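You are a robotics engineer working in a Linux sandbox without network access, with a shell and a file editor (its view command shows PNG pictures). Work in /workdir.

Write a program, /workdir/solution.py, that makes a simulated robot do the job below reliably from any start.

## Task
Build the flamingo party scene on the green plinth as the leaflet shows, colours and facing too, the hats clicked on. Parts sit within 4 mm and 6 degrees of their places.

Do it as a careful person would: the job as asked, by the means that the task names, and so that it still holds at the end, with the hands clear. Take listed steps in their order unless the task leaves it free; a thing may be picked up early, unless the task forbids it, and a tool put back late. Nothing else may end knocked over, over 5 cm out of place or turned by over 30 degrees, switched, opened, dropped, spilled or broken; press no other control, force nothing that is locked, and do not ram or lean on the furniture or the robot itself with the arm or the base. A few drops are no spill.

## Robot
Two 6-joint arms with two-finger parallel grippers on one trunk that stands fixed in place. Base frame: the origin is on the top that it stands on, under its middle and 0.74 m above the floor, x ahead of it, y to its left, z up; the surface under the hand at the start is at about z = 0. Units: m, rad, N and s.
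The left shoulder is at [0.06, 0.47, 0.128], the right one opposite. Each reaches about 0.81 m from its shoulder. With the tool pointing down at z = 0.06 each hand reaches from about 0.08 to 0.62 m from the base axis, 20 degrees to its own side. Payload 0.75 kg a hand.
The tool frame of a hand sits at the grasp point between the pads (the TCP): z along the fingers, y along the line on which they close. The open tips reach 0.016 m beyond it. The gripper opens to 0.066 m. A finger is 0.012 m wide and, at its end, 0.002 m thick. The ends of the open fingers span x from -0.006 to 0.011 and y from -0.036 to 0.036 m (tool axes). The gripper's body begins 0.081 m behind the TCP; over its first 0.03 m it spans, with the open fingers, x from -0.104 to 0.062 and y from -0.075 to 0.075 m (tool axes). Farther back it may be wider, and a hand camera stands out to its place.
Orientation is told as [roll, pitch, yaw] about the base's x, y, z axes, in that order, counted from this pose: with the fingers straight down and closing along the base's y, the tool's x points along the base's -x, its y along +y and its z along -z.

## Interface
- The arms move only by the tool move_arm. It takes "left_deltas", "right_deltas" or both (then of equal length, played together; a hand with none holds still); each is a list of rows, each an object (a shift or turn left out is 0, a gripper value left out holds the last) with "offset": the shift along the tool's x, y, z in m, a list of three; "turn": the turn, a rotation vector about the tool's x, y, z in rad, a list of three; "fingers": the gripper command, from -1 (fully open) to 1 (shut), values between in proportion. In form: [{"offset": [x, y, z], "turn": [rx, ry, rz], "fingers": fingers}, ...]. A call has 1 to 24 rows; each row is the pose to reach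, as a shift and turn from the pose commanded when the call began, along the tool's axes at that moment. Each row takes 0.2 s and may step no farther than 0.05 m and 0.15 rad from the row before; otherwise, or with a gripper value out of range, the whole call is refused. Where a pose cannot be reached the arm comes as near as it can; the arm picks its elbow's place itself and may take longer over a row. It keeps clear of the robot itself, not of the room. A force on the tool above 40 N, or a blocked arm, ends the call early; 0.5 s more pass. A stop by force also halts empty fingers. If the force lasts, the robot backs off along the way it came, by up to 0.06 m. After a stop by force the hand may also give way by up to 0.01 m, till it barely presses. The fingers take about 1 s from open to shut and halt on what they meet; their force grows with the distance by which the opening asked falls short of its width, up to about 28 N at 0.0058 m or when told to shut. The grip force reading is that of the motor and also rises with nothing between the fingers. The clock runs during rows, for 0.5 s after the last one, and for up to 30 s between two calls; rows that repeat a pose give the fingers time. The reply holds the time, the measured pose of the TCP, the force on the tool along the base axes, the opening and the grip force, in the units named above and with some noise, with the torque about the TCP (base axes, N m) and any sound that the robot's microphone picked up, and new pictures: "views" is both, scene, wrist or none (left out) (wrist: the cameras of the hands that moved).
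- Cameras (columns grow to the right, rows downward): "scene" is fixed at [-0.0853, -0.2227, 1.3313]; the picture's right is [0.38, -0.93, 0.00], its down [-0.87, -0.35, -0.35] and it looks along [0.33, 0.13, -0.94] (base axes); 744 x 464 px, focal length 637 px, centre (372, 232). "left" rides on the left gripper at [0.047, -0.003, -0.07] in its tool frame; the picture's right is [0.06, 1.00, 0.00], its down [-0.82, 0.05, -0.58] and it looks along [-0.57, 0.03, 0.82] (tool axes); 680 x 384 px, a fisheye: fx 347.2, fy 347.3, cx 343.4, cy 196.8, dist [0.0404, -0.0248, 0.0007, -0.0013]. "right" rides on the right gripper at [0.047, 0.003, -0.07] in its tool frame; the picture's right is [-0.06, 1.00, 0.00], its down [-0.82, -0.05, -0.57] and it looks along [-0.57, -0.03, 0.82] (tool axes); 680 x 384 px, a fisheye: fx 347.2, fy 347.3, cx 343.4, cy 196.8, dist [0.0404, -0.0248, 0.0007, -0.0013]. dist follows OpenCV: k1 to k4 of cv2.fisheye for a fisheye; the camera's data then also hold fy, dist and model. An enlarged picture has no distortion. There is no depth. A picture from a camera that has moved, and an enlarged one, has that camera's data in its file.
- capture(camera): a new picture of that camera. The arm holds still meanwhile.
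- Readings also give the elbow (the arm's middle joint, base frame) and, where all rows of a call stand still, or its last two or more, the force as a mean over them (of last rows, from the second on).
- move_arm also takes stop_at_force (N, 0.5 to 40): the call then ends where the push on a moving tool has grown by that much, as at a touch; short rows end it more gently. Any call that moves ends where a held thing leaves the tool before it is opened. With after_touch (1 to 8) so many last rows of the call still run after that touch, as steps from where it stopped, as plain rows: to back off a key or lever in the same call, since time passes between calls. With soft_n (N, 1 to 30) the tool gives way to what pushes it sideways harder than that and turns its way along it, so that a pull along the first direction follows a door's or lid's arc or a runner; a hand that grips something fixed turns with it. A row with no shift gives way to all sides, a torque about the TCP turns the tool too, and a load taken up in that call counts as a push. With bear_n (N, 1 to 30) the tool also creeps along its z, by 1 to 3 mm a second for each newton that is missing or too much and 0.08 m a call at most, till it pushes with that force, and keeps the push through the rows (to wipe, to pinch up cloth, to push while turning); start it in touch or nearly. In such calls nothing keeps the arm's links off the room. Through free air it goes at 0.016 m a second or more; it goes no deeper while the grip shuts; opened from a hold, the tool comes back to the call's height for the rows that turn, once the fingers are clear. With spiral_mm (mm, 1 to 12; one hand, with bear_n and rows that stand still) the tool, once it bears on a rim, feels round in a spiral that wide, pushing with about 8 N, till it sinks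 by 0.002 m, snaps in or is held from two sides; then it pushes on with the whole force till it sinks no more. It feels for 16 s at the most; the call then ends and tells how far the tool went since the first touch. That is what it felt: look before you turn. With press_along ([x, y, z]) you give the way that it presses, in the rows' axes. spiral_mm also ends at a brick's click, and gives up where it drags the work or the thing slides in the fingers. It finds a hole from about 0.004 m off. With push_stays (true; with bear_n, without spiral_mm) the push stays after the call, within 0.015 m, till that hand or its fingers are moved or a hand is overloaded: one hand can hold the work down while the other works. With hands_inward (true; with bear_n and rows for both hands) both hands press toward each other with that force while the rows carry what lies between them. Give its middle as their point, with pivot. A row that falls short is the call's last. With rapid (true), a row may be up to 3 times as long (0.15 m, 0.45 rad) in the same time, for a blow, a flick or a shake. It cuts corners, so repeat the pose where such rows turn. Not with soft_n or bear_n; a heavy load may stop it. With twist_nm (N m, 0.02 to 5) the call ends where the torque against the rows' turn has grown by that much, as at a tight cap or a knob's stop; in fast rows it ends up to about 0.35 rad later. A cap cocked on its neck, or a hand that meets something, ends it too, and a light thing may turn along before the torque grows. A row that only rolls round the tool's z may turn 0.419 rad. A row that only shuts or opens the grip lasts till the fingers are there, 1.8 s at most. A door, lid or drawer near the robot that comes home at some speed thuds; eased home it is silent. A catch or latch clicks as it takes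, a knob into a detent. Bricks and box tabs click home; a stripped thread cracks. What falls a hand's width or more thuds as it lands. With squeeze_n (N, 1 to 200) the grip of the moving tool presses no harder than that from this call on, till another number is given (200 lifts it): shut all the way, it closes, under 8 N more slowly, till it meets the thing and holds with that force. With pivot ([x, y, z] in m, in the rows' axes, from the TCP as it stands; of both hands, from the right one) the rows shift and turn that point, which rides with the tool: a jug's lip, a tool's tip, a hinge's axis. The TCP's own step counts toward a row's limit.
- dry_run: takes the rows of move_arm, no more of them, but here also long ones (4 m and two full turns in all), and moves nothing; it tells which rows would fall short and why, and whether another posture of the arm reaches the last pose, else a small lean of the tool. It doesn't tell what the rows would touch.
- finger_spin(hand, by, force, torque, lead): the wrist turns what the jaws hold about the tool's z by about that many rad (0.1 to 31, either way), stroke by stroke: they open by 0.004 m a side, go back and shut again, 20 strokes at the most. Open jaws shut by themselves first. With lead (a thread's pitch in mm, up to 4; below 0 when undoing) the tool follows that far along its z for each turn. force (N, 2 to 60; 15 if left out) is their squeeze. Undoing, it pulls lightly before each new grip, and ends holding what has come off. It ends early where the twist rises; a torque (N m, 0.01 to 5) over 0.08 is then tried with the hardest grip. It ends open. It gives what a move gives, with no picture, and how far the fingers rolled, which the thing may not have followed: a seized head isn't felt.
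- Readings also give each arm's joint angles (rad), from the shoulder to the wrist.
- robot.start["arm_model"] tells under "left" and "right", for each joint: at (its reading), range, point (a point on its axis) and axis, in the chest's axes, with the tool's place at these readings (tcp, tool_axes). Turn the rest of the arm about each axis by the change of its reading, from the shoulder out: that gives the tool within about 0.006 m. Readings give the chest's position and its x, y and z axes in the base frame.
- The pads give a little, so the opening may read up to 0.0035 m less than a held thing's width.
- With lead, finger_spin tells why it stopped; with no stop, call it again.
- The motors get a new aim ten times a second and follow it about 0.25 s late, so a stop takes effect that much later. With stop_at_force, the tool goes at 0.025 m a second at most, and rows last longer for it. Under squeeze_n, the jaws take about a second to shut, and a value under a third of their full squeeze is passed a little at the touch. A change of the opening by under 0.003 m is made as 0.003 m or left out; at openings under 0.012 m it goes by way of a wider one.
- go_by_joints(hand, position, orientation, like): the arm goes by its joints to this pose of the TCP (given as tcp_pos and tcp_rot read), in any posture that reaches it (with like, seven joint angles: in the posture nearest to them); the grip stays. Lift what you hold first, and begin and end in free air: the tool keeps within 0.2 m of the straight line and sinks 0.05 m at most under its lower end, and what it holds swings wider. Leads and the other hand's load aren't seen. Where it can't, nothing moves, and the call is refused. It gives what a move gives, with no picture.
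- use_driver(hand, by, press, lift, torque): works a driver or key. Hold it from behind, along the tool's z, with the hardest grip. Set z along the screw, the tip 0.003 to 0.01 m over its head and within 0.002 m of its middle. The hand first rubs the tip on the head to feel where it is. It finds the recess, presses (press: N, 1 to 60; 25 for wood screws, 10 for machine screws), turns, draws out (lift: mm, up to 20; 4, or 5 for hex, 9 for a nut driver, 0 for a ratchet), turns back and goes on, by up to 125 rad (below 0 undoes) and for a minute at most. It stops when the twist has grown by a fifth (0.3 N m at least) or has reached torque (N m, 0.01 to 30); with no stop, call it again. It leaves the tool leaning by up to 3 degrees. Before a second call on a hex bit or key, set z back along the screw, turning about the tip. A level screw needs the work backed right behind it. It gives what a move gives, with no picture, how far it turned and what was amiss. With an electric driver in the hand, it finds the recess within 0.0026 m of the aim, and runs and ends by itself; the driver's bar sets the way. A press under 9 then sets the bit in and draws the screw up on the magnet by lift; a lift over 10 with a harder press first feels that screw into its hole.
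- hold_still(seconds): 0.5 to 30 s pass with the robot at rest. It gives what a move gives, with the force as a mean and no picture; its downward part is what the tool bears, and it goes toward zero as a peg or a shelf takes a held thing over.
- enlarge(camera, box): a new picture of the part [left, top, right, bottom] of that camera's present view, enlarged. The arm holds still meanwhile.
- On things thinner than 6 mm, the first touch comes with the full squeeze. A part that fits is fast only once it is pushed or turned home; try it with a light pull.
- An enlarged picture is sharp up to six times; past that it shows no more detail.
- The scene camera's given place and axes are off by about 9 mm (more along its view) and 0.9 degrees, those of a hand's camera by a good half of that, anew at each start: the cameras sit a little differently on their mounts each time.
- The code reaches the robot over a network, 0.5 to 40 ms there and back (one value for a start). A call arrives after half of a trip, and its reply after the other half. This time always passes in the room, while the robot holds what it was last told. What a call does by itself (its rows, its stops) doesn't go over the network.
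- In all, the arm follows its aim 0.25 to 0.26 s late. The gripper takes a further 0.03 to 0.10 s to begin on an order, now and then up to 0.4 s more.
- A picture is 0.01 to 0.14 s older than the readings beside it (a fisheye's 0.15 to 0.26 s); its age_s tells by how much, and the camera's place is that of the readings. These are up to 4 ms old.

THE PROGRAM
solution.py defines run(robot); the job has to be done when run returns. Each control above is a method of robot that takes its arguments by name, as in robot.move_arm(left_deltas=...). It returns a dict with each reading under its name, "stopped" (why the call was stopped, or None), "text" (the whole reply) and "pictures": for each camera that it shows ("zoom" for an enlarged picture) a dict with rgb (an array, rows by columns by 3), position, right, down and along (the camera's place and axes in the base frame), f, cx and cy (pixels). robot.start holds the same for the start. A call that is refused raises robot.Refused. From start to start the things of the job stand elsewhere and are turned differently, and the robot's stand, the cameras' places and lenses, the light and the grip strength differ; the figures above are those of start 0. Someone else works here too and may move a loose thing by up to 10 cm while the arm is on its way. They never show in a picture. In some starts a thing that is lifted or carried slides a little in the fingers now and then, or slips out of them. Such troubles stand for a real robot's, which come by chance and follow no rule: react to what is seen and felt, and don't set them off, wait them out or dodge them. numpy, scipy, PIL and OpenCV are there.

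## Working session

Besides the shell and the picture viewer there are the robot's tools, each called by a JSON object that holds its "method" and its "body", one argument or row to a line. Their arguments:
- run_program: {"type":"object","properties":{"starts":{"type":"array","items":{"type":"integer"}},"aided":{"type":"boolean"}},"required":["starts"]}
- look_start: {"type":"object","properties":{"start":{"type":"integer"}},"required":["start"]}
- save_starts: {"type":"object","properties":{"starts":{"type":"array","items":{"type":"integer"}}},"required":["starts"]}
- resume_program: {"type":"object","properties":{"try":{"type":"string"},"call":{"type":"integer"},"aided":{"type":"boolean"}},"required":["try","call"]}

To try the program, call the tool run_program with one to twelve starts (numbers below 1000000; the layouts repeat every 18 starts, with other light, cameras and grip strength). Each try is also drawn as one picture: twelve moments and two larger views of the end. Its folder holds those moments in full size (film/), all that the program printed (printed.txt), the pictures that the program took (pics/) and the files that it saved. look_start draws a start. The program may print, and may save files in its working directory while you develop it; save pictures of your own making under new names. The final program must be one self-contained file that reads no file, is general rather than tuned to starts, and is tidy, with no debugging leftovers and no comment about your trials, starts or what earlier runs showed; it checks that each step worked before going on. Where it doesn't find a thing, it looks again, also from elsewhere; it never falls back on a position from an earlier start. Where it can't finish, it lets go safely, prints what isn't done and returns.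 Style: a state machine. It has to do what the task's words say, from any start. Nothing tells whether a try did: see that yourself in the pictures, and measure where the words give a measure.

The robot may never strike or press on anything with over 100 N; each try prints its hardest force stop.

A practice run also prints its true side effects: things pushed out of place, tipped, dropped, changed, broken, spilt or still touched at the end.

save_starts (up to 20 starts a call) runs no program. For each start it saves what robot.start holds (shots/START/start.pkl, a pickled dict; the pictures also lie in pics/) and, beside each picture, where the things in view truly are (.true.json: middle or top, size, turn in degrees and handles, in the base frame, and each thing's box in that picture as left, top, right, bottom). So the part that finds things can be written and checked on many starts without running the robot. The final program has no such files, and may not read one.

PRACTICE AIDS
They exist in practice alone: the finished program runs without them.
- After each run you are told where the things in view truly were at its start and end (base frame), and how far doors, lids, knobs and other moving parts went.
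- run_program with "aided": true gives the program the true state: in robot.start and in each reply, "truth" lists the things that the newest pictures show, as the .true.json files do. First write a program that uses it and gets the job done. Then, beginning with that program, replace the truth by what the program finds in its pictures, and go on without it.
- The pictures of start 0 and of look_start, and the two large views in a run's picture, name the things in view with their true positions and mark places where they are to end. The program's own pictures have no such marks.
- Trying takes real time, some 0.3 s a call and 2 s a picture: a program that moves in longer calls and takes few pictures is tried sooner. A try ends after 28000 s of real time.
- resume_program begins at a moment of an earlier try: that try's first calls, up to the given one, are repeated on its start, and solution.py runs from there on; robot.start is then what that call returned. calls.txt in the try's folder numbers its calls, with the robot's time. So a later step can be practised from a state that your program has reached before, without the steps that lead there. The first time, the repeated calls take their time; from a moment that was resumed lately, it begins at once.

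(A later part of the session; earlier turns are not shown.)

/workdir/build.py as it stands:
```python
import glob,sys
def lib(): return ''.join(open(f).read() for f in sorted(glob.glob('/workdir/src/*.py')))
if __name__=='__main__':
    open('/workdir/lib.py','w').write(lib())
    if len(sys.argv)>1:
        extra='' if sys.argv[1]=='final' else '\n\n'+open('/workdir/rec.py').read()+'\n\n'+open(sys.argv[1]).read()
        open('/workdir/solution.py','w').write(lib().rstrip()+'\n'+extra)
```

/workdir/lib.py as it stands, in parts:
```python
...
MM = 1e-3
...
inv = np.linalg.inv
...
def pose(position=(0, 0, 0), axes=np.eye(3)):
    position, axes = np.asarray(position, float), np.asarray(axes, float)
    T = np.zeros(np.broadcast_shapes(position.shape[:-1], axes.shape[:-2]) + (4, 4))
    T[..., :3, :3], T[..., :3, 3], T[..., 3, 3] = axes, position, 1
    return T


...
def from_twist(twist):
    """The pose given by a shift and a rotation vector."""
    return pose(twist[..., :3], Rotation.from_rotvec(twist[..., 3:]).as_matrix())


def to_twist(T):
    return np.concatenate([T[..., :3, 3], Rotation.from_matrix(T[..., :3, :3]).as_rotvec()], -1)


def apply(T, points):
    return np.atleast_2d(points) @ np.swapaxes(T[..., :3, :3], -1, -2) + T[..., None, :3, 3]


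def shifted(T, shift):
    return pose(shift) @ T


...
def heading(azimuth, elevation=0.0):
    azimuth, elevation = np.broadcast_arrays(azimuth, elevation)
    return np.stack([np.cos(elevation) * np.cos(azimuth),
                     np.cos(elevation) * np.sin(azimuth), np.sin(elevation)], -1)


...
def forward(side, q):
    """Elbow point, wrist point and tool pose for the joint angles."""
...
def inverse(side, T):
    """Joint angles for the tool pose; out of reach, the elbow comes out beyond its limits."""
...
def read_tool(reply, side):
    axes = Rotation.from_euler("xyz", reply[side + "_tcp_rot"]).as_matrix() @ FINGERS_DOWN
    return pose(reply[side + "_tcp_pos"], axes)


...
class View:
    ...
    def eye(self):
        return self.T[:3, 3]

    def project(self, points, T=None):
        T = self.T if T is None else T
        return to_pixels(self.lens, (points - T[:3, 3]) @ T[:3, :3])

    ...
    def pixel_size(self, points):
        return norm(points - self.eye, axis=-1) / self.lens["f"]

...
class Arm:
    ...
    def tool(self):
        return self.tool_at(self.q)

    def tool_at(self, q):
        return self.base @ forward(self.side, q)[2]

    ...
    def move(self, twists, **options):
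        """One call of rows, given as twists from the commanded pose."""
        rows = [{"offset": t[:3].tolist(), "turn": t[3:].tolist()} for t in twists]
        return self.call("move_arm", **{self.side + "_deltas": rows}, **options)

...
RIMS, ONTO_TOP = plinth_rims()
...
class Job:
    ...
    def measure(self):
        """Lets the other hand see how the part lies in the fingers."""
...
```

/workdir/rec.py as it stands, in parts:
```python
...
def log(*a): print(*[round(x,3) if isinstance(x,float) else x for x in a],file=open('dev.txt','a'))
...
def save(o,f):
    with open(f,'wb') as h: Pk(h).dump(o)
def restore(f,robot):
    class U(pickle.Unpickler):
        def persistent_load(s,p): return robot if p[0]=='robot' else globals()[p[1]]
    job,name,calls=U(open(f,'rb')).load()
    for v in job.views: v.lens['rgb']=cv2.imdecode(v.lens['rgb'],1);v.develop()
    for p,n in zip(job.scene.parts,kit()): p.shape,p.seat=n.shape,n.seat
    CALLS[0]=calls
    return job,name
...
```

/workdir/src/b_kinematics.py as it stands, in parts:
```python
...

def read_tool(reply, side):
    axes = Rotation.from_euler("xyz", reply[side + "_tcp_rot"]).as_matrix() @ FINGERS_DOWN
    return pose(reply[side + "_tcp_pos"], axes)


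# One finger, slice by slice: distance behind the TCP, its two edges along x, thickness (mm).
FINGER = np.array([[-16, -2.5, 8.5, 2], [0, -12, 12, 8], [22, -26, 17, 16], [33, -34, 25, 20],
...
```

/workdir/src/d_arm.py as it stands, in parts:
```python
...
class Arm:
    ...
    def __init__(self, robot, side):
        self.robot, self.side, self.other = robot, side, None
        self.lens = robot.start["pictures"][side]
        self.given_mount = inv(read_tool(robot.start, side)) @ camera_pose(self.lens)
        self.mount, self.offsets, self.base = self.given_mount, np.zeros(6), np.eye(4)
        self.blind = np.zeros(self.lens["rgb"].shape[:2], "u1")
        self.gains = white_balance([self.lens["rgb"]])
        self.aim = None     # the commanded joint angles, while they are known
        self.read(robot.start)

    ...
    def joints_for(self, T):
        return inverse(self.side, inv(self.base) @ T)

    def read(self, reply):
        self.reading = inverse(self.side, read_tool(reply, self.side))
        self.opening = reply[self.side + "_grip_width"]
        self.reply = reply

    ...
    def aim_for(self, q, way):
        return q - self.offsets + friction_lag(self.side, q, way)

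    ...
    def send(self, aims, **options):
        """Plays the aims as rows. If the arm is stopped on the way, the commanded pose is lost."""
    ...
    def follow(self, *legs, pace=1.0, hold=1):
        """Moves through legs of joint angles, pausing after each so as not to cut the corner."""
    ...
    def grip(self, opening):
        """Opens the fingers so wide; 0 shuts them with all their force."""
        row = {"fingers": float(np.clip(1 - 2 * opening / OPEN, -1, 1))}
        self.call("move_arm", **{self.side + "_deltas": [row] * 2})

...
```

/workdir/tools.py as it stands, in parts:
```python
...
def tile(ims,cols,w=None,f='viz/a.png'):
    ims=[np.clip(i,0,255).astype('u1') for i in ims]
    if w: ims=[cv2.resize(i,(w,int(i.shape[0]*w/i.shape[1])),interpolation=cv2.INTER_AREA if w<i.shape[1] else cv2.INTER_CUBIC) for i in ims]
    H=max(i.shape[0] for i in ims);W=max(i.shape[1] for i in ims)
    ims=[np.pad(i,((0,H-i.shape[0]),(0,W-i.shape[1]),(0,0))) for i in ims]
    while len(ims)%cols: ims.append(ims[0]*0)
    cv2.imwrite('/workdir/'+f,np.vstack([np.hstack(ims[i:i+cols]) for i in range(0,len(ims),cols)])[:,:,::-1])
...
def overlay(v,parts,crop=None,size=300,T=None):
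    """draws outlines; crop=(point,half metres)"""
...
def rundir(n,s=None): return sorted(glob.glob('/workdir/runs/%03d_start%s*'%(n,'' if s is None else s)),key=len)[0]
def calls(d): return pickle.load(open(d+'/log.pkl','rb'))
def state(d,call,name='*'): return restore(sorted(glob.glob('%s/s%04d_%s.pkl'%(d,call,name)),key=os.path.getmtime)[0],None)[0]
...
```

```bash
cd /workdir && python3 - <<'E'
import re,collections
R=collections.defaultdict(list);S=collections.defaultdict(list)
for l in open('runs/017_start0/dev.txt'):
    w=l.split()
    if w[0]=='ret': R[w[1]].append(w[2])
    if w[0]=='step': S[w[1]].append(w[2]+'>'+w[3])
for j in R: print(j,'ret',*R[j],'| step',*S[j])
E
grep ret runs/017_start0/dev.txt | awk 'NR%4==2'
```

```text
4 ret 2.74 6.72 -1.39 2.4 3.78 6.02 0.45 4.16 | step 0.5>0.46 1>0.0 2>0.0 -0.5>0.1 -1>0.28 -2>0.56 1>-0.38 1>0.0 -1>0.1 -1>-0.66
3 ret -0.83 -1.49 -3.92 -0.7 -3.25 3.91 1.16 2.66 | step 0.5>-0.0 1>0.04 2>-0.01 -0.5>-3.75 -1>0.0 -2>-3.34 1>0.0 1>-0.0 -1>-0.0 -1>-0.0
0 ret -0.63 1.56 2.77 2.61 -0.31 -0.98 -1.48 2.23 | step 0.5>0.77 1>2.03 2>0.58 -0.5>-0.49 -1>0.0 -2>-0.67 1>0.48 1>0.48 -1>-0.19 -1>-0.19
2 ret -4.09 -2.06 1.95 -2.99 5.9 2.05 0.51 2.38 | step 0.5>0.28 1>2.61 2>3.19 -0.5>-0.12 -1>-4.51 -2>-6.28 1>0.01 1>-1.25 -1>-2.29 -1>-4.35
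5 ret -3.73 4.49 2.99 5.77 2.77 -2.47 2.12 -0.71 | step 0.5>0.01 1>2.48 2>-0.01 -0.5>-0.12 -1>-0.01 -2>0.09 1>-0.12 1>0.27 -1>1.04 -1>-0.11
1 ret -0.38 5.56 2.6 1.97 0.53 0.35 1.02 0.51 | step 0.5>0.05 1>-0.0 2>4.04 -0.5>0.18 -1>0.05 -2>-0.26 1>6.29 1>0.77 -1>0.23 -1>-0.12
ret 4 6.72 others [-0.06  0.63 -1.26  0.54  0.   -0.09] park [ 0.01  0.11  0.14 -0.48 -1.58  0.13]
ret 4 6.02 others [ 0.17 -0.22  0.04 -2.32  0.    0.94] park [ 0.02 -0.62  1.32 -0.02 -2.94 -0.02]
ret 3 -1.49 others [-0.08  1.7  -3.47 -0.    3.16 -1.44] park [ 0.    0.11  0.17  0.   -0.28 -0.  ]
ret 3 3.91 others [-0.6  -0.04 -0.88  0.    2.11 -1.71] park [ 0.59 -1.04  2.01 -1.42 -2.75  0.99]
ret 0 1.56 others [ 0.   -0.33  0.86 -3.8  -2.26  0.64] park [ 0.29  0.14 -0.23  0.01  0.09  0.29]
ret 0 -0.98 others [-0.   -0.82  1.7  -0.94 -1.3   0.81] park [-0.65  0.12 -0.21  1.36 -0.4  -3.08]
ret 2 -2.06 others [ 0.1   0.08 -0.   -2.84 -0.53  0.98] park [-0.28 -0.16  0.22  0.9  -1.87 -0.56]
ret 2 2.05 others [-0.19  0.02  0.   -0.02 -1.77 -0.16] park [ 0.    0.6  -1.34  0.    0.74 -0.01]
ret 5 4.49 others [-0.12  0.91 -0.41 -3.26 -2.98  0.  ] park [0. 0. 0. 0. 0. 0.]
ret 5 -2.47 others [-0.48 -0.52  1.58 -0.05 -5.6  -0.  ] park [ 0.    0.11  0.17 -0.   -0.28  0.01]
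ret 1 5.56 others [-0.29  0.   -1.76 -0.95  0.55 -0.02] park [ 0.69 -0.06  0.19 -3.41 -0.42  3.82]
ret 1 0.35 others [ 0.58 -0.    0.03 -0.98 -0.34  0.92] park [-0.1   0.46 -0.67 -2.83  1.15  0.74]
```

```bash
cd /workdir && cat > t.py <<'E'
from tools import *
L=calls(rundir(17,0))
np.set_printoptions(precision=5)
for n,k,o,t in L[1:8]:
    print(o['t'],o['right_joint angles'],o['right_tcp_pos'],o['right_tcp_rot'],o['right_elbow'],inverse('right',read_tool(o,'right')))
print(o['text'][:1500])
E
python3 t.py
```

```text
141.3 [1.098, 0.433, 0.0, 1.478, 0.012, 1.258, -0.454] [0.2661, -0.0618, 0.0757] [0.023, 0.019, 1.546] [0.1421, -0.3099, 0.375] [ 1.09778  0.43271  1.47816  0.01313  1.25784 -0.45221]
142.2 [1.098, 0.433, 0.0, 1.478, 0.012, 1.258, -0.454] [0.2661, -0.0617, 0.0757] [0.023, 0.019, 1.546] [0.1421, -0.3099, 0.375] [ 1.09788  0.433    1.47769  0.01314  1.25802 -0.45211]
143.9 [1.098, 0.433, 0.0, 1.477, 0.012, 1.265, -0.454] [0.2656, -0.0625, 0.0758] [0.026, 0.024, 1.546] [0.1421, -0.3099, 0.375] [ 1.09782  0.43363  1.47643  0.01367  1.26445 -0.4522 ]
144.8 [1.098, 0.433, 0.0, 1.477, 0.012, 1.264, -0.454] [0.2658, -0.0623, 0.0757] [0.025, 0.023, 1.546] [0.1421, -0.3099, 0.375] [ 1.09783  0.43374  1.47656  0.01319  1.26287 -0.45207]
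146.3 [1.098, 0.433, 0.0, 1.477, 0.009, 1.253, -0.454] [0.2673, -0.0608, 0.0757] [0.018, 0.014, 1.548] [0.1421, -0.3099, 0.375] [ 1.09748  0.43302  1.47752  0.01065  1.25151 -0.45384]
147.2 [1.098, 0.433, 0.0, 1.477, 0.009, 1.253, -0.454] [0.2673, -0.0608, 0.0758] [0.018, 0.016, 1.548] [0.1421, -0.3099, 0.375] [ 1.09786  0.43407  1.47547  0.00973  1.2543  -0.45313]
148.7 [1.098, 0.433, 0.0, 1.477, 0.009, 1.26, -0.454] [0.2667, -0.0619, 0.0759] [0.021, 0.021, 1.548] [0.1421, -0.3099, 0.375] [ 1.0977   0.43369  1.47584  0.01026  1.26012 -0.45335]
t: 148.7
left_tcp_pos: [0.3785, 0.1108, 0.1715]
left_tcp_rot: [0.059, -0.625, -2.175]
left_ft_force: [-5.1, 3.5, 0.0]
left_mean force: [-5.15, 2.91, -0.58]
left_moment: [0.0, -0.15, 0.11]
left_grip_width: 0.0659
left_grasp_force: 0.0
left_joint angles: [0.6, 0.353, 0.0, 1.405, 0.639, 1.363, -1.686]
left_elbow: [0.1921, 0.3799, 0.389]
right_tcp_pos: [0.2667, -0.0619, 0.0759]
right_tcp_rot: [0.021, 0.021, 1.548]
right_ft_force: [-2.7, -4.9, -1.1]
right_mean force: [-2.15, -4.1, -1.17]
right_moment: [0.23, -0.12, -0.01]
right_grip_width: 0.0148
right_grasp_force: 27.8
right_joint angles: [1.098, 0.433, 0.0, 1.477, 0.009, 1.26, -0.454]
right_elbow: [0.1421, -0.3099, 0.375]
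right joints allow a turn about the tool's z of: [3.491, -2.618]
chest position: [-0.0001, -0.0, 0.1283]
chest axes: [[1.0, 0.0, 0.0], [0.0, 1.0, 0.0], [0.0, 0.0, 1.0]]
```

```bash
cd /workdir && cat > t.py <<'E'
from tools import *
np.set_printoptions(precision=3)
for d in (rundir(15,0),rundir(15,7),rundir(17,0)):
  L=[o for n,k,o,t in calls(d) if 'left_tcp_pos' in o]
  for side,sg in(('left',[-1,1,1,-1,1,-1]),('right',[1]*6)):
    J=np.array([np.delete(o[side+'_joint angles'],2) for o in L])*sg
    Q=np.array([inverse(side,read_tool(o,side)) for o in L])
    e,w,T=forward(side,J)
    P=np.array([o[side+'_tcp_pos'] for o in L]);E=np.array([o[side+'_elbow'] for o in L])
    print(side,len(L),'dq',1000*(Q-J).mean(0),1000*(Q-J).std(0),'\n   pos',1000*(P-T[:,:3,3]).mean(0),1000*(P-T[:,:3,3]).std(0),'elbow',1000*(E-e).mean(0),1000*(E-e).std(0))
  print(set((tuple(o['chest position']),str(o['chest axes'])) for o in L))
E
export OMP_NUM_THREADS=1 OPENBLAS_NUM_THREADS=1; python3 t.py
```

```text
left 47 dq [-0.214 -0.214 -0.116  0.269 -0.646 -0.873] [0.676 0.665 0.876 0.929 0.949 1.121] 
   pos [ 0.084 -0.013  0.086] [0.246 0.158 0.239] elbow [-0.012  0.041  0.017] [0.303 0.296 0.328]
right 47 dq [ 0.113 -0.091  0.153 -0.157 -0.853  1.295] [0.779 0.889 0.986 0.735 0.932 1.406] 
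   pos [0.15  0.05  0.002] [0.231 0.198 0.228] elbow [ 0.033 -0.031  0.063] [0.282 0.397 0.262]
{((-0.0001, -0.0, 0.1283), '[[1.0, 0.0, 0.0], [0.0, 1.0, 0.0], [0.0, 0.0, 1.0]]')}
left 38 dq [-0.158 -0.183  0.41   0.587 -0.374 -1.053] [0.991 0.94  1.14  1.049 1.045 0.926] 
   pos [ 0.013  0.083 -0.105] [0.205 0.237 0.256] elbow [0.004 0.085 0.021] [0.342 0.27  0.383]
right 38 dq [ 0.513 -0.161  0.03  -0.265 -0.919  0.573] [0.827 0.665 0.908 0.727 1.144 0.873] 
   pos [0.119 0.127 0.026] [0.229 0.178 0.238] elbow [-0.069  0.023  0.092] [0.307 0.224 0.316]
{((0.0001, 0.0001, 0.128), '[[1.0, 0.0, 0.0], [0.0, 1.0, 0.0], [0.0, 0.0, 1.0]]')}
left 217 dq [ 0.441 -0.361  0.084 -0.701  0.489 -0.762] [0.444 0.839 0.894 0.593 1.042 0.572] 
   pos [-0.004  0.104  0.225] [0.155 0.19  0.296] elbow [ 0.077 -0.02  -0.162] [0.192 0.396 0.172]
right 217 dq [-0.182 -0.206  0.193  0.4   -0.584  0.577] [0.719 0.775 0.992 0.688 1.026 0.959] 
   pos [0.038 0.059 0.039] [0.318 0.25  0.304] elbow [-0.037 -0.017  0.026] [0.35  0.329 0.359]
{((-0.0001, -0.0, 0.1283), '[[1.0, 0.0, 0.0], [0.0, 1.0, 0.0], [0.0, 0.0, 1.0]]')}
```

```bash
cd /workdir && python3 - <<'E'
p='src/b_kinematics.py';s=open(p).read()
s=s.replace('''def read_tool(reply, side):''','''def rates(function, q):
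    """How the function's values change with each joint."""
    values = function(q + 1e-6 * np.eye(7, 6, -1))
    return (values[1:] - values[0]).T / 1e-6


def read_joints(reply, side):
    """The joint angles, sharpened by the TCP's position, which is read more finely."""
    q = np.delete(reply[side + "_joint angles"], 2) * ([-1, 1, 1, -1, 1, -1] if side == "left" else 1)
    miss = reply[side + "_tcp_pos"] - forward(side, q)[2][:3, 3]
    return q + np.linalg.pinv(rates(lambda angles: forward(side, angles)[2][:, :3, 3], q), 0.02) @ miss


def read_tool(reply, side):''');open(p,'w').write(s)
p='src/d_arm.py';s=open(p).read()
s=s.replace("self.reading = inverse(self.side, read_tool(reply, self.side))","self.reading = read_joints(reply, self.side)")
s=s.replace("inv(read_tool(robot.start, side)) @ camera_pose","inv(forward(side, read_joints(robot.start, side))[2]) @ camera_pose")
open(p,'w').write(s)
p='src/b_kinematics.py';s=open(p).read()
s=s[:s.index('def read_tool')]+s[s.index('# One finger, slice'):]
open(p,'w').write(s)
E
cat > exp/e2.py <<'E'
def main(robot):
    job,name=restore('/workdir/runs/015_start0/s0083_end.pkl',robot)
    a=job.grip.arm;rng=np.random.default_rng(1);out=[]
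    a.follow(a.joints_for(shifted(a.tool,.02*Z)),hold=2)
    q0=a.q.copy()
    base=a.aim_for(a.q,0);a.send(np.array([base]*2))
    for j in (4,3,5,0,2):
        e=np.eye(6)[j];r=[]
        for d in np.r_[1:16,14:-9:-1]*(1.5 if j==2 else 1):
            a.send(np.array([base+d*MM*e]));r.append('%g:%.1f'%(d,1000*(a.q-q0)[j]))
        log('ramp',j,*r)
        for back,rows in ((12,1),(20,1),(35,1),(35,3)):
            r=[]
            for trial in range(8):
                aim=base+e*rng.uniform(-3,3)*MM
                a.send(np.array([aim-back*(1.5 if j==2 else 1)*MM*e]*3+list(np.linspace(aim-back*(1.5 if j==2 else 1)*MM*e,aim,rows+1)[1:])+[aim]*2))
                r.append(1000*(aim-a.reading)[j])
            log('ret',j,back,rows,np.array(r),np.std(r))
        log('others',1000*(a.q-q0))
        a.send(np.array([base]*2))
E
python3 build.py exp/e2.py; grep -n read_tool src/*.py
```

```text
(no output)
```

{"method": "resume_program", "body": {
  "try": "015_start0",
  "call": 83
}}

```text
start 0: the program ran to its end; ended at 574 s after 357 calls; force stops 0; side effects: fs blue gift is still touched; picture: runs/018_start0/film.png
truly, at the start (base frame, m): flamingo figure middle [0.427, 0.23, 0.067], turned -90.0 degrees; flamingo figure middle [0.427, 0.15, 0.061], turned -90.0 degrees; balloon bunch middle [0.377, 0.23, 0.03], turned -90.0 degrees; balloon bunch middle [0.377, 0.15, 0.03], turned -90.0 degrees; balloon bunch middle [0.327, 0.19, 0.03], turned -90.0 degrees; backdrop middle [0.477, 0.19, 0.091], turned -90.0 degrees; tall balloon middle [0.427, -0.346, 0.065], turned -90.0 degrees; tall balloon middle [0.467, -0.224, 0.065], turned -90.0 degrees; short balloon middle [0.394, -0.36, 0.026], turned -59.0 degrees; short balloon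 middle [0.484, -0.373, 0.011], turned 122.0 degrees; tall balloon middle [0.466, -0.304, 0.065], turned -90.0 degrees; tall balloon middle [0.428, -0.264, 0.065], turned -90.0 degrees; short balloon middle [0.315, -0.21, 0.013], turned 158.0 degrees; short balloon middle [0.433, -0.148, 0.013], turned -61.0 degrees; toy present middle [0.239, -0.387, 0.014], turned 92.0 degrees; toy present middle [0.234, -0.215, 0.02], turned 71.0 degrees
truly, at the end (base frame, m): flamingo figure middle [0.427, 0.23, 0.067], turned -90.0 degrees; flamingo figure middle [0.427, 0.15, 0.061], turned -90.0 degrees; balloon bunch middle [0.377, 0.23, 0.03], turned -90.0 degrees; balloon bunch middle [0.377, 0.15, 0.03], turned -90.0 degrees; balloon bunch middle [0.327, 0.19, 0.03], turned -90.0 degrees; backdrop middle [0.477, 0.19, 0.091], turned -90.0 degrees; tall balloon middle [0.427, -0.346, 0.065], turned -90.0 degrees; tall balloon middle [0.467, -0.224, 0.065], turned -90.0 degrees; short balloon middle [0.394, -0.36, 0.026], turned -59.0 degrees; short balloon middle [0.484, -0.373, 0.011], turned 122.0 degrees; tall balloon middle [0.466, -0.304, 0.065], turned -90.0 degrees; tall balloon middle [0.428, -0.264, 0.065], turned -90.0 degrees; short balloon middle [0.315, -0.21, 0.013], turned 158.0 degrees; short balloon middle [0.433, -0.148, 0.013], turned -61.0 degrees; toy present middle [0.239, -0.387, 0.014], turned 92.0 degrees; toy present middle [0.267, -0.062, 0.057], turned 90.0 degrees
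```

```bash
cd /workdir && cat runs/018_start0/dev.txt
```

```text
ramp 4 1:-0.9 2:-0.7 3:5.6 4:4.2 5:4.2 6:4.1 7:4.3 8:4.2 9:11.4 10:11.9 11:11.8 12:11.0 13:9.9 14:9.4 15:16.6 14:16.7 13:16.6 12:16.5 11:17.0 10:16.9 9:16.7 8:16.5 7:6.8 6:6.6 5:6.6 4:6.6 3:6.4 2:4.6 1:4.3 0:4.2 -1:3.7 -2:2.3 -3:2.3 -4:3.0 -5:2.6 -6:2.1 -7:2.0 -8:1.8
ret 4 12 1 [ 4.47  5.36  0.11 -2.28  3.13 -2.84  3.16  3.86] 2.932
ret 4 20 1 [-1.57  3.18  2.31  7.09  0.03  6.93  4.39  6.79] 3.068
ret 4 35 1 [ 3.07  1.05  4.96  3.23  8.62 -0.21  3.02  5.51] 2.562
ret 4 35 3 [2.26 5.97 4.58 1.29 0.71 7.46 4.84 2.06] 2.261
others [ 1.11  2.69 -0.93 -2.37 -4.27  0.  ]
ramp 3 1:-2.3 2:-2.4 3:-2.3 4:1.8 5:2.7 6:2.6 7:2.6 8:2.6 9:2.7 10:2.7 11:2.7 12:2.8 13:2.8 14:8.8 15:8.8 14:8.8 13:8.8 12:8.8 11:8.8 10:8.8 9:8.8 8:8.8 7:8.8 6:8.7 5:8.7 4:8.7 3:-2.0 2:-2.0 1:-0.3 0:-0.3 -1:-0.3 -2:-0.4 -3:-0.5 -4:-4.4 -5:-3.8 -6:-3.8 -7:-3.8 -8:-6.7
ret 3 12 1 [4.53 1.62 9.52 0.2  9.13 0.03 8.54 9.77] 4.044
ret 3 20 1 [3.26 7.61 3.07 3.02 5.73 4.94 5.12 3.57] 1.515
ret 3 35 1 [4.55 5.6  5.81 6.54 6.83 6.63 8.6  6.1 ] 1.094
ret 3 35 3 [1.81 3.91 6.09 3.63 3.43 1.72 6.47 6.04] 1.765
others [ 0.68  3.41 -0.91 -4.72  2.88  2.  ]
ramp 5 1:2.0 2:2.0 3:2.0 4:2.0 5:2.0 6:5.0 7:5.0 8:7.0 9:7.0 10:7.0 11:7.0 12:11.0 13:11.0 14:11.0 15:11.0 14:11.0 13:11.0 12:11.0 11:11.0 10:11.0 9:11.0 8:11.0 7:11.0 6:11.0 5:11.0 4:11.0 3:4.0 2:4.0 1:4.0 0:4.0 -1:4.0 -2:4.0 -3:4.0 -4:-2.0 -5:-2.0 -6:-2.0 -7:-2.0 -8:-2.0
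ret 5 12 1 [5.16 3.84 5.44 2.99 4.98 0.93 7.05 3.04] 1.762
ret 5 20 1 [4.52 2.69 5.69 4.3  1.19 4.66 7.11 4.46] 1.67
ret 5 35 1 [3.11 7.62 3.76 7.42 2.14 7.53 9.1  7.14] 2.402
ret 5 35 3 [2.4  2.05 6.3  5.22 4.53 7.18 3.72 2.68] 1.762
others [ 0.46  2.07  2.97 -1.8  -4.8  -3.  ]
ramp 0 1:0.6 2:0.6 3:0.7 4:0.0 5:0.2 6:2.0 7:3.2 8:4.2 9:4.5 10:5.3 11:6.5 12:6.6 13:9.1 14:9.1 15:13.4 14:14.2 13:14.0 12:13.7 11:13.8 10:13.6 9:13.4 8:11.2 7:10.4 6:10.2 5:8.8 4:8.7 3:8.4 2:6.5 1:5.0 0:4.7 -1:3.5 -2:3.3 -3:1.4 -4:1.3 -5:-0.2 -6:-0.3 -7:-2.0 -8:-3.7
ret 0 12 1 [2.54 2.67 1.57 1.26 3.05 1.88 2.53 2.5 ] 0.572
ret 0 20 1 [2.81 3.78 1.72 1.52 2.26 4.24 5.45 4.1 ] 1.292
ret 0 35 1 [4.33 3.83 4.82 4.58 4.68 3.54 4.75 4.93] 0.467
ret 0 35 3 [3.89 1.05 1.33 2.86 3.53 2.88 2.55 4.24] 1.063
others [-6.02  0.9   3.42 -2.42 -6.85  0.  ]
ramp 2 1.5:3.8 3:3.4 4.5:2.8 6:2.1 7.5:1.9 9:3.5 10.5:4.0 12:4.7 13.5:6.2 15:7.0 16.5:10.2 18:15.8 19.5:16.0 21:15.8 22.5:16.1 21:16.1 19.5:15.8 18:15.8 16.5:15.6 15:15.6 13.5:15.4 12:15.1 10.5:13.4 9:13.0 7.5:12.3 6:11.8 4.5:10.6 3:3.5 1.5:0.3 0:0.1 -1.5:-0.1 -3:-0.7 -4.5:-2.1 -6:-1.9 -7.5:-2.3 -9:-4.8 -10.5:-6.5 -12:-9.4
ret 2 12 1 [-0.2   0.47  1.29  0.49 -0.33  4.26 -0.14  2.49] 1.499
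ret 2 20 1 [ 4.95  0.99  2.9  -1.19 -0.02  4.96  2.29 -1.8 ] 2.425
ret 2 35 1 [-5.02 -3.46 -0.74  2.86  4.01  3.21  4.74 -1.08] 3.416
ret 2 35 3 [ 1.44 -0.71  1.56  2.    3.79  0.65 -3.36 -0.39] 2.004
others [ 0.58  4.14 -4.06 -1.76 -5.32 -2.  ]
```

```bash
cd /workdir && cat > t.py <<'E'
from tools import *
job=state(rundir(15,0),83);a=job.grip.arm
L=calls(rundir(18,0));T=forward('right',a.aim)[2];R=[]
for n,k,o,t in L:
    r=k['right_deltas'][-1];T=T@from_twist(np.r_[r['offset'],r['turn']])
    aim=inverse('right',T);q=read_joints(o,'right')
    T0=forward('right',q)[2]
    J=rates(lambda x:to_twist(inv(pose(T0[:3,3]))@forward('right',x)[2]@inv(pose(axes=T0[:3,:3]))),q)
    F=np.r_[o.get('right_mean force',o['right_ft_force']),o['right_moment']]
    R.append(np.r_[aim,q,J.T@F,np.delete(o['right_joint angles'],2)])
R=np.array(R);aim,q,tau,Jr=R[:,:6],R[:,6:12],R[:,12:18],R[:,18:]
for j in range(6):
    d=(aim-q)[:,j];c=np.polyfit(d,tau[:,j],1);print(j,c,np.corrcoef(d,tau[:,j])[0,1],np.std(tau[:,j]-np.polyval(c,d)),np.std(d)*1000)
np.set_printoptions(precision=1)
for i in list(range(2,26)): print((aim[i]-q[1])*1000,(Jr[i]-Jr[1])*1000,np.round(tau[i]*10,1))
for i in list(range(56,72)): print((aim[i]-q[1])*1000,(Jr[i]-Jr[1])*1000,np.round(tau[i]*10,1))
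E
export OMP_NUM_THREADS=1 OPENBLAS_NUM_THREADS=1; python3 t.py
```

```text
0 [-56.22  -0.03] -0.4620499446420114 0.20399246888865769 1.890527659720261
1 [-30.25  -0.58] -0.08739990713922548 0.6161626117551452 1.7872893181389369
2 [-177.21   -1.04] -0.44936819609016976 1.1375162785064517 3.2288692828719494
3 [-11.09  -0.01] -0.2297649285485042 0.10249815639132485 2.1812517476381004
4 [-106.77    0.15] -0.5102495963889504 0.5765482454009431 3.2038526874362785
5 [-4.08 -0.01] -0.3628895568190004 0.025017046089637746 2.385078732942276
[ -0.  -15.   -6.4  -0.    1.9   0.2] [0. 0. 0. 0. 0. 0.] [ -1.   -9.7 -12.8  -0.8  -3.4   0. ]
[ -0.  -15.   -6.4  -0.    2.9   0.2] [0. 0. 0. 0. 0. 0.] [ 6.  -2.5 -8.5  1.8 -3.6 -0.2]
[ -0.  -15.   -6.4  -0.    3.9   0.2] [0. 0. 0. 0. 7. 0.] [2.2 1.7 1.4 1.  1.5 0. ]
[ -0.  -15.   -6.4  -0.    4.9   0.2] [0. 0. 0. 0. 5. 0.] [-0.1 -4.6 -8.3 -0.1 -2.6 -0.1]
[ -0.  -15.   -6.4  -0.    5.9   0.2] [0. 0. 0. 0. 5. 0.] [ 0.7 -3.4 -6.6 -0.3 -1.8 -0.1]
[ -0.  -15.   -6.4  -0.    6.9   0.2] [0. 0. 0. 0. 5. 0.] [-2.8 -4.8 -7.5 -1.4 -1.8 -0.2]
[ -0.  -15.   -6.4  -0.    7.9   0.2] [0. 0. 0. 0. 5. 0.] [ 1.9 -5.3 -7.3  0.1 -1.5 -0.2]
[ -0.  -15.   -6.4  -0.    8.9   0.2] [0. 0. 0. 0. 5. 0.] [ 2.  -5.3 -6.7  0.9 -1.2  0.1]
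[ -0.  -15.   -6.4  -0.    9.9   0.2] [ 0.  0.  0.  0. 12.  0.] [-1.7 10.3 20.8 -0.8  9.1  0.2]
[ -0.  -15.   -6.4  -0.   10.9   0.2] [ 0.  2.  0.  0. 12.  0.] [ 1.7 -4.  -5.3  0.8 -0.1  0.2]
[ -0.  -15.   -6.4  -0.   11.9   0.2] [ 0.  2.  0.  0. 12.  0.] [-2.6 -1.6 -3.4 -1.5 -0.2 -0.2]
[ -0.  -15.   -6.4  -0.   12.9   0.2] [ 0.  2.  2.  0. 12.  0.] [-2.1 -4.5 -6.2 -1.5 -0.9 -0.3]
[ -0.  -15.   -6.4  -0.   13.9   0.2] [ 0.  2.  2.  0. 10.  0.] [-1.7 -6.4 -7.3 -0.7 -0.9  0.3]
[ -0.  -15.   -6.4  -0.   14.9   0.2] [ 0.  2.  2.  0. 10.  0.] [  1.3  -7.2 -16.5   0.7  -7.4   0.2]
[ -0.  -15.   -6.4  -0.   15.9   0.2] [ 0.  2.  2.  0. 17.  0.] [-0.8  5.6 16.5 -0.6  7.8 -0.1]
[ -0.  -15.   -6.4  -0.   14.9   0.2] [ 0.  2.  2.  0. 17.  0.] [-4.9 -2.3 -6.3 -2.  -1.9  0.3]
[ -0.  -15.   -6.4  -0.   13.9   0.2] [ 0.  2.  2.  0. 17.  0.] [ 1.   4.6 10.5 -0.   6.7  0. ]
[ -0.  -15.   -6.4  -0.   12.9   0.2] [ 0.  2.  2.  0. 17.  0.] [ 2.4  7.2 21.9  0.6 13.1 -0.1]
[ -0.  -15.   -6.4  -0.   11.9   0.2] [ 0.  2.  0.  0. 17.  0.] [ 0.3  4.3 16.4  0.1 10.4  0.2]
[ -0.  -15.   -6.4  -0.   10.9   0.2] [ 0.  2.  0.  0. 17.  0.] [ 2.9  6.5 17.4  0.9 10.5  0.1]
[ -0.  -15.   -6.4  -0.    9.9   0.2] [ 0.  2.  0.  0. 17.  0.] [ 3.5  7.9 19.4  0.9 10.9 -0.1]
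[ -0.  -15.   -6.4  -0.    8.9   0.1] [ 0.  2.  0.  0. 17.  0.] [ 1.7  5.6 21.6  0.3 14.1 -0.2]
[ -0.  -15.   -6.4  -0.    7.9   0.2] [ 0.  2.  0. -2.  7.  0.] [-0.3 -4.7 -4.3 -0.4  0.5 -0.3]
[ -0.  -15.   -6.4  -0.    6.9   0.2] [ 0.  2.  0. -2.  7.  0.] [-1.  -3.3 -2.1 -1.4  1.4 -0.8]
[ -0.  -15.   -6.4  -0.   -1.3   0.1] [ 0.  4. -1.  0. -4.  2.] [ 0.3 -2.1 -7.2  0.6 -5.9  0.3]
[ -0.  -15.   -6.4  -0.    0.4   0.1] [ 0.  4. -1. -2.  0.  2.] [-0.4  7.3 15.2  0.4  6.3  0.4]
[ -0.  -15.   -6.4  -0.   -0.8   0.1] [ 0.  4. -1.  0. -6.  0.] [-0.4 -3.1 -9.2  0.2 -7.2 -0. ]
[ -0.  -15.   -6.4  -0.   -0.5   0.1] [ 0.  4. -1. -4. -4.  0.] [-0.7  5.7 12.1 -0.1  4.8  0.1]
[ -0.  -15.   -6.4  -0.    2.4   0.1] [ 0.  4. -1. -2. -7.  0.] [  0.2  -6.9 -16.    0.2 -10.7   0.1]
[ -0.  -15.   -6.4  -0.   -0.4   0.1] [ 0.  4. -1. -2.  0.  0.] [-0.8  4.9 12.  -0.1  5.1  0.2]
[ -0.  -15.   -6.4  -0.    0.9   0.1] [ 2.  4. -1. -2. -2.  0.] [-1.4  1.3  4.6 -0.2  1.4 -0.2]
[ -0.  -15.   -6.4  -0.    3.8   0.1] [ 2.  4. -1. -2. -2.  0.] [ -0.4  -5.  -11.4  -0.4  -8.1  -0.1]
[ -0.  -15.   -6.4  -0.    3.7   0.1] [ 2.  4. -1.  0.  1.  0.] [ 2.3  5.4 11.3  1.5  4.2  0.5]
[ -0.  -15.   -6.4  -0.    2.3   0.1] [ 2.  4. -1. -2. -4.  0.] [ 0.2 -1.4 -7.4  1.1 -6.5  0.4]
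[ -0.  -15.   -6.4  -0.    1.2   0.1] [ 2.  4. -1. -2. -4.  0.] [-0.4  0.8 -0.1  0.2 -1.8 -0. ]
[ -0.  -15.   -6.4  -0.   -0.4   0.1] [ 2.  4. -1. -2. -2.  0.] [-0.4  1.9  6.  -0.2  1.9  0.1]
[ -0.  -15.   -6.4  -0.   -1.1   0.1] [ 2.  4. -1. -4. -2.  0.] [ 0.1  5.7 12.3 -0.2  5.  -0. ]
[ -0.  -15.   -6.4  -0.    3.8   0.1] [ 2.  4. -1. -2. -4.  0.] [-1.5 -1.6 -6.7 -0.3 -5.8  0.2]
[ -0.  -15.   -6.4  -0.    1.    0.2] [ 2.  4. -1. -4. -4.  0.] [-1.5  3.4  4.7 -0.4  0.4 -0. ]
[ -0.  -15.   -6.4  -0.   -1.4   0.1] [ 2.  4. -1. -2. -4.  0.] [-1.4  2.3  4.  -0.2  0.4 -0. ]
```

```bash
cd /workdir
cat > exp/e2.py <<'E'
def main(robot):
    job,name=restore('/workdir/runs/015_start0/s0083_end.pkl',robot)
    a=job.grip.arm;rng=np.random.default_rng(1);G=job.grip.G
    mouth=job.target@pose(job.part.shape.depth*Z)
    err=lambda q=None:1000*to_twist(inv(mouth)@a.tool_at(a.q if q is None else q)@inv(G))
    sh=np.eye(6)[1]
    def arc(q,z):
        r=(err(q+1e-3*sh)[2]-err(q)[2])/1e-3
        return q+sh*(z-err(q)[2])/r
    def at(off,z): return arc(a.joints_for(mouth@pose(np.r_[off,0]*MM)@G),z)
    for trial in range(26):
        off=rng.uniform(-1.2,1.2,2)*(trial>1)
        a.follow(at(off,16),at(off,6),hold=2)
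        e=err(arc(a.q,0));z0=err()[2]
        park=a.aim_for(a.q,0)
        aim=park.copy();aim[1]=a.aim_for(arc(a.q,-6),1)[1]
        a.send(np.linspace(park,aim,5).tolist()+[aim]*2 if 0 else np.r_[np.linspace(park,aim,5),[aim]*2])
        e2=err();f=a.reply[a.side+'_ft_force']
        if e2[2]<-2 and trial<2:
            a.follow(a.joints_for(mouth@pose(-.022*Z)@G),pace=.06,hold=2);log('deep',err(),a.reply[a.side+'_ft_force'])
            a.follow(a.joints_for(mouth@pose(.002*Z)@G),pace=.1)
        log('off',off,'z0 %.1f'%z0,'pred',e[[0,1,5]],'after',e2[:3],f)
E
python3 build.py exp/e2.py
```

```text
(no output)
```

{"method": "resume_program", "body": {
  "try": "015_start0",
  "call": 83
}}

```text
start 0: the program ran to its end; ended at 238 s after 56 calls; force stops 0; side effects: fs blue gift is still touched; picture: runs/019_start0/film.png
truly, at the start (base frame, m): flamingo figure middle [0.427, 0.23, 0.067], turned -90.0 degrees; flamingo figure middle [0.427, 0.15, 0.061], turned -90.0 degrees; balloon bunch middle [0.377, 0.23, 0.03], turned -90.0 degrees; balloon bunch middle [0.377, 0.15, 0.03], turned -90.0 degrees; balloon bunch middle [0.327, 0.19, 0.03], turned -90.0 degrees; backdrop middle [0.477, 0.19, 0.091], turned -90.0 degrees; tall balloon middle [0.427, -0.346, 0.065], turned -90.0 degrees; tall balloon middle [0.467, -0.224, 0.065], turned -90.0 degrees; short balloon middle [0.394, -0.36, 0.026], turned -59.0 degrees; short balloon middle [0.484, -0.373, 0.011], turned 122.0 degrees; tall balloon middle [0.466, -0.304, 0.065], turned -90.0 degrees; tall balloon middle [0.428, -0.264, 0.065], turned -90.0 degrees; short balloon middle [0.315, -0.21, 0.013], turned 158.0 degrees; short balloon middle [0.433, -0.148, 0.013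], turned -61.0 degrees; toy present middle [0.239, -0.387, 0.014], turned 92.0 degrees; toy present middle [0.234, -0.215, 0.02], turned 71.0 degrees
truly, at the end (base frame, m): flamingo figure middle [0.427, 0.23, 0.067], turned -90.0 degrees; flamingo figure middle [0.427, 0.15, 0.061], turned -90.0 degrees; balloon bunch middle [0.377, 0.23, 0.03], turned -90.0 degrees; balloon bunch middle [0.377, 0.15, 0.03], turned -90.0 degrees; balloon bunch middle [0.327, 0.19, 0.03], turned -90.0 degrees; backdrop middle [0.477, 0.19, 0.091], turned -90.0 degrees; tall balloon middle [0.426, -0.347, 0.065], turned -90.0 degrees; tall balloon middle [0.469, -0.223, 0.065], turned -90.0 degrees; short balloon middle [0.394, -0.36, 0.026], turned -58.0 degrees; short balloon middle [0.484, -0.373, 0.011], turned 122.0 degrees; tall balloon middle [0.465, -0.303, 0.065], turned -90.0 degrees; tall balloon middle [0.429, -0.263, 0.065], turned -90.0 degrees; short balloon middle [0.315, -0.21, 0.013], turned 158.0 degrees; short balloon middle [0.433, -0.148, 0.013], turned -61.0 degrees; toy present middle [0.239, -0.387, 0.014], turned 92.0 degrees; toy present middle [0.266, -0.063, 0.033], turned 89.0 degrees
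```

```bash
cd /workdir && cat runs/019_start0/dev.txt
```

```text
deep [  1.17  -0.31 -13.25  -2.27  -4.84   0.71] [0.7, -0.2, 22.1]
off [0. 0.] z0 6.1 pred [ 0.56  0.2  -0.61] after [-0.16  0.17 -5.44] [-1.9, -5.9, 2.6]
deep [  0.18  -0.19 -13.54  -1.04  -1.84   4.2 ] [-1.1, -3.0, 22.3]
off [-0.  0.] z0 3.8 pred [-0.93  0.4   2.79] after [-1.05  0.34 -5.84] [-3.6, -6.9, 1.4]
off [-0.45 -0.18] z0 5.1 pred [-0.6  -0.11 -0.7 ] after [-0.92  0.52 -5.53] [-0.6, -0.7, 3.9]
off [ 0.79 -0.22] z0 6.5 pred [ 1.69 -0.94 -0.76] after [ 1.95 -1.27  0.63] [-5.8, -10.0, 10.9]
off [ 0.12 -1.13] z0 5.7 pred [ 1.3  -0.81  0.68] after [ 1.52 -1.07  0.63] [-4.7, -10.9, 9.6]
off [0.61 0.09] z0 4.7 pred [ 0.52 -0.45 -0.08] after [ 1.56 -0.73  0.52] [-4.7, -8.9, 9.5]
off [-0.41  0.69] z0 6.0 pred [-0.36  0.02  0.67] after [-0.88  0.44 -5.93] [-3.5, -5.9, 2.6]
off [-0.47 -0.11] z0 5.8 pred [-0.47 -0.44  3.41] after [-1.03  0.24 -6.43] [-3.4, -6.2, 1.2]
off [-0.88 -0.23] z0 4.3 pred [-0.27  0.35  0.46] after [-0.83  0.57 -6.13] [-5.0, -9.3, 0.2]
off [-0.71 -0.57] z0 4.8 pred [-0.16  0.29  2.45] after [-1.07  0.49 -6.13] [-2.0, -4.5, 2.7]
off [ 0.6  -0.53] z0 4.9 pred [ 0.88 -0.52 -0.95] after [ 1.59 -0.57  0.52] [-5.8, -9.2, 10.6]
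off [-0.04  1.15] z0 3.6 pred [0.39 0.08 0.56] after [-0.96  0.54 -7.43] [-4.7, -7.1, 0.5]
off [1.11 0.54] z0 4.8 pred [0.83 0.44 3.96] after [-0.58  0.7  -7.03] [-3.2, -7.0, 1.3]
off [ 0.1  -0.54] z0 3.8 pred [-0.21 -0.79  3.64] after [ 0.37 -0.43 -5.74] [-0.9, 0.1, 4.1]
off [-0.81  1.13] z0 6.2 pred [-0.75 -0.75  2.8 ] after [-0.35 -0.12 -6.34] [-3.6, -4.9, 2.3]
off [ 0.04 -0.92] z0 5.5 pred [ 0.3  -0.74  1.38] after [-0.63 -0.07 -6.14] [-1.6, -2.0, 3.7]
off [0.3  0.66] z0 5.7 pred [-0.08  0.06  0.75] after [-0.75  0.24 -5.64] [-1.4, -3.1, 2.1]
off [0.27 1.  ] z0 4.5 pred [-0.16  0.45  1.97] after [-0.36  0.66 -7.13] [-2.3, -3.7, 2.1]
off [-1.1   0.07] z0 4.8 pred [-1.73  0.17  7.42] after [-1.19  0.71 -5.83] [-3.1, -1.9, 3.3]
off [-0.1  -1.05] z0 4.9 pred [-0.34 -1.21  4.73] after [ 0.31 -1.79  0.34] [-0.3, -0.5, 13.0]
off [0.34 0.85] z0 5.8 pred [ 0.54  0.5  -1.17] after [-1.27  0.61 -7.53] [-4.2, -9.1, 1.0]
off [ 0.22 -0.58] z0 5.7 pred [ 0.94 -0.62 -0.3 ] after [ 0.26 -0.24 -0.76] [-5.6, -11.5, 10.0]
off [0.82 0.02] z0 4.9 pred [ 1.16 -0.79  0.63] after [ 1.59 -1.15  0.42] [-2.4, -4.4, 11.7]
off [0.03 0.61] z0 6.3 pred [ 0.71 -0.61  0.57] after [ 0.49 -0.51 -0.86] [-3.2, -5.7, 10.6]
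off [-0.84  0.77] z0 5.0 pred [-1.11 -0.16 -0.1 ] after [-0.94  0.07 -5.44] [-1.9, -1.3, 3.3]
off [0.44 0.69] z0 1.9 pred [0.24 0.15 0.56] after [-0.8   0.24 -7.23] [-1.4, -1.8, 3.3]
```

```bash
cd /workdir && cat > exp/e2.py <<'E'
def main(robot):
    job,name=restore('/workdir/runs/015_start0/s0083_end.pkl',robot)
    a=job.grip.arm;rng=np.random.default_rng(1);G=job.grip.G
    mouth=job.target@pose(job.part.shape.depth*Z)@pose((-.00045,.00012,.0005))
    err=lambda q=None:1000*to_twist(inv(mouth)@a.tool_at(a.q if q is None else q)@inv(G))
    for trial in range(8):
        off=heading(trial*2.4)[:2]*(1.5 if trial<4 else 2.5)
        at=lambda z:a.joints_for(mouth@pose(np.r_[off,z]*MM)@G)
        a.follow(at(14),at(2),hold=2)
        e=err();t=a.reply['t']
        a.aim=None
        r=a.move(np.zeros((3,6)),bear_n=4,spiral_mm=4,press_along=(-a.tool[2,:3]).tolist())
        log('off',e[:3],'after',err(),r[a.side+'_ft_force'],r['t']-t,r['stopped'],[l for l in r['text'].split('\n') if not l.startswith(('left','right_','chest','t:','right joints'))])
        a.follow(a.joints_for(shifted(a.tool,.018*Z)),pace=.2)
    job.measure()
    save((job,'align',CALLS[0]),'s%04d_end.pkl'%CALLS[0])
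E
python3 build.py exp/e2.py
```

```text
(no output)
```

{"method": "resume_program", "body": {
  "try": "015_start0",
  "call": 83
}}

```text
start 0: the program ran to its end; ended at 285 s after 36 calls; force stops 0; side effects: fs blue gift is still touched; picture: runs/020_start0/film.png
truly, at the start (base frame, m): flamingo figure middle [0.427, 0.23, 0.067], turned -90.0 degrees; flamingo figure middle [0.427, 0.15, 0.061], turned -90.0 degrees; balloon bunch middle [0.377, 0.23, 0.03], turned -90.0 degrees; balloon bunch middle [0.377, 0.15, 0.03], turned -90.0 degrees; balloon bunch middle [0.327, 0.19, 0.03], turned -90.0 degrees; backdrop middle [0.477, 0.19, 0.091], turned -90.0 degrees; tall balloon middle [0.427, -0.346, 0.065], turned -90.0 degrees; tall balloon middle [0.467, -0.224, 0.065], turned -90.0 degrees; short balloon middle [0.394, -0.36, 0.026], turned -59.0 degrees; short balloon middle [0.484, -0.373, 0.011], turned 122.0 degrees; tall balloon middle [0.466, -0.304, 0.065], turned -90.0 degrees; tall balloon middle [0.428, -0.264, 0.065], turned -90.0 degrees; short balloon middle [0.315, -0.21, 0.013], turned 158.0 degrees; short balloon middle [0.433, -0.148, 0.013], turned -61.0 degrees; toy present middle [0.239, -0.387, 0.014], turned 92.0 degrees; toy present middle [0.234, -0.215, 0.02], turned 71.0 degrees
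truly, at the end (base frame, m): flamingo figure middle [0.427, 0.23, 0.067], turned -90.0 degrees; flamingo figure middle [0.427, 0.15, 0.061], turned -90.0 degrees; balloon bunch middle [0.377, 0.23, 0.03], turned -90.0 degrees; balloon bunch middle [0.377, 0.15, 0.03], turned -90.0 degrees; balloon bunch middle [0.327, 0.19, 0.03], turned -90.0 degrees; backdrop middle [0.477, 0.19, 0.091], turned -90.0 degrees; tall balloon middle [0.425, -0.347, 0.064], turned -89.0 degrees; tall balloon middle [0.469, -0.222, 0.064], turned -89.0 degrees; short balloon middle [0.394, -0.36, 0.026], turned -58.0 degrees; short balloon middle [0.484, -0.373, 0.011], turned 122.0 degrees; tall balloon middle [0.465, -0.302, 0.064], turned -90.0 degrees; tall balloon middle [0.43, -0.262, 0.064], turned -89.0 degrees; short balloon middle [0.314, -0.214, 0.013], turned 156.0 degrees; short balloon middle [0.433, -0.148, 0.013], turned -61.0 degrees; toy present middle [0.239, -0.387, 0.014], turned 92.0 degrees; toy present middle [0.272, -0.073, 0.054], turned 89.0 degrees
```

```bash
cd /workdir && cat runs/020_start0/dev.txt
```

```text
off [ 1.78 -0.61  1.13] after [ -3.29   1.45 -13.32  -9.41 -11.61  11.89] [7.8, 9.9, 6.7] 18.3 None ['the right tool went since the first touch: [-0.0022, -0.0047, 0.0]']
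off [-1.18  0.81  1.74] after [ -7.04   2.53 -13.51  -0.22  -4.15   3.35] [0.8, 1.3, 1.8] 9.2 stopped in row 3 (right hand): it sank and bears again, or is held from two sides; the commanded pose is now the measured one ['the right tool went since the first touch: [-0.0016, -0.0063, -0.014]', 'stopped in row 3 (right hand): it sank and bears again, or is held from two sides; the commanded pose is now the measured one']
off [-0.16 -1.42  2.04] after [ -4.97   4.85 -13.8   -6.8    1.08  -3.55] [0.4, 1.8, 1.9] 19.2 stopped in row 3 (right hand): it sank and bears again, or is held from two sides; the commanded pose is now the measured one ['the right tool went since the first touch: [-0.0066, -0.0048, -0.0141]', 'stopped in row 3 (right hand): it sank and bears again, or is held from two sides; the commanded pose is now the measured one']
off [0.8  1.79 1.62] after [-7.17 -3.62 -0.41 -2.5  -2.54 -4.42] [8.0, 11.9, 9.1] 10.5 None ['the right tool went since the first touch: [0.0052, -0.0081, -0.0002]']
off [-2.25 -0.76  2.15] after [-12.03  -2.99  -0.88  -5.54  -4.57  -6.44] [10.3, 12.9, 8.0] 12.6 None ['the right tool went since the first touch: [0.0021, -0.0102, -0.0005]']
off [ 2.68 -1.32  2.22] after [ 4.24  9.27 -1.71 -1.9   1.84  0.67] [-5.4, -12.7, 10.3] 13.5 None ['the right tool went since the first touch: [-0.0108, 0.0017, -0.001]']
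off [-0.59  2.76  1.14] after [  3.79   4.27 -13.75  -1.39   7.27   4.43] [-0.3, -2.0, 12.0] 18.7 None ['the right tool went since the first touch: [-0.0015, 0.0038, -0.0121]']
off [-0.62 -2.4   1.75] after [-8.99 -6.98 -2.27 -4.64  1.02 -5.47] [7.2, 7.2, 7.2] 10.9 None ['the right tool went since the first touch: [0.0048, -0.008, -0.0001]']
rims [np.float64(0.20652173913043478), np.float64(0.6814814814814815)]
in hand [  1.85  -2.99   6.6   11.36  32.04 -34.91] 0.7625 [ 0.57  1.05  0.69 49.16 29.18 47.05]
```

```bash
cd /workdir && cat >> tools.py <<'E'
def draw_rims(v,S,im=None):
    im=v.rgb.copy() if im is None else im
    for u in v.project(apply(S.plinth,RIMS)):
        if abs(u).max()<5000: cv2.circle(im,(int(u[0]*8),int(u[1]*8)),7,(255,0,255),-1,cv2.LINE_AA,3)
    return im
def show(job,parts=None,views=None,rims=True):
    ims=[]
    for v in views or job.views:
        im=np.ascontiguousarray(overlay(v,parts or [job.part])[::-1,::-1])
        ims.append((draw_rims(v,job.scene,im) if rims else im)[::-1,::-1])
    return ims
E
cat > t.py <<'E'
from tools import *
job=state(rundir(15,0),83)
tile(show(job),2)
for v in job.views: print(v.lens['f'],v.pixel_size(job.part.heart)*1000, v.T[:3,2])
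E
export OMP_NUM_THREADS=1 OPENBLAS_NUM_THREADS=1; python3 t.py
```

```text
1921.8 0.16988550001452662 [ 0.48 -0.83 -0.27]
1931.5 0.1691497928913122 [-0.48 -0.83 -0.27]
```

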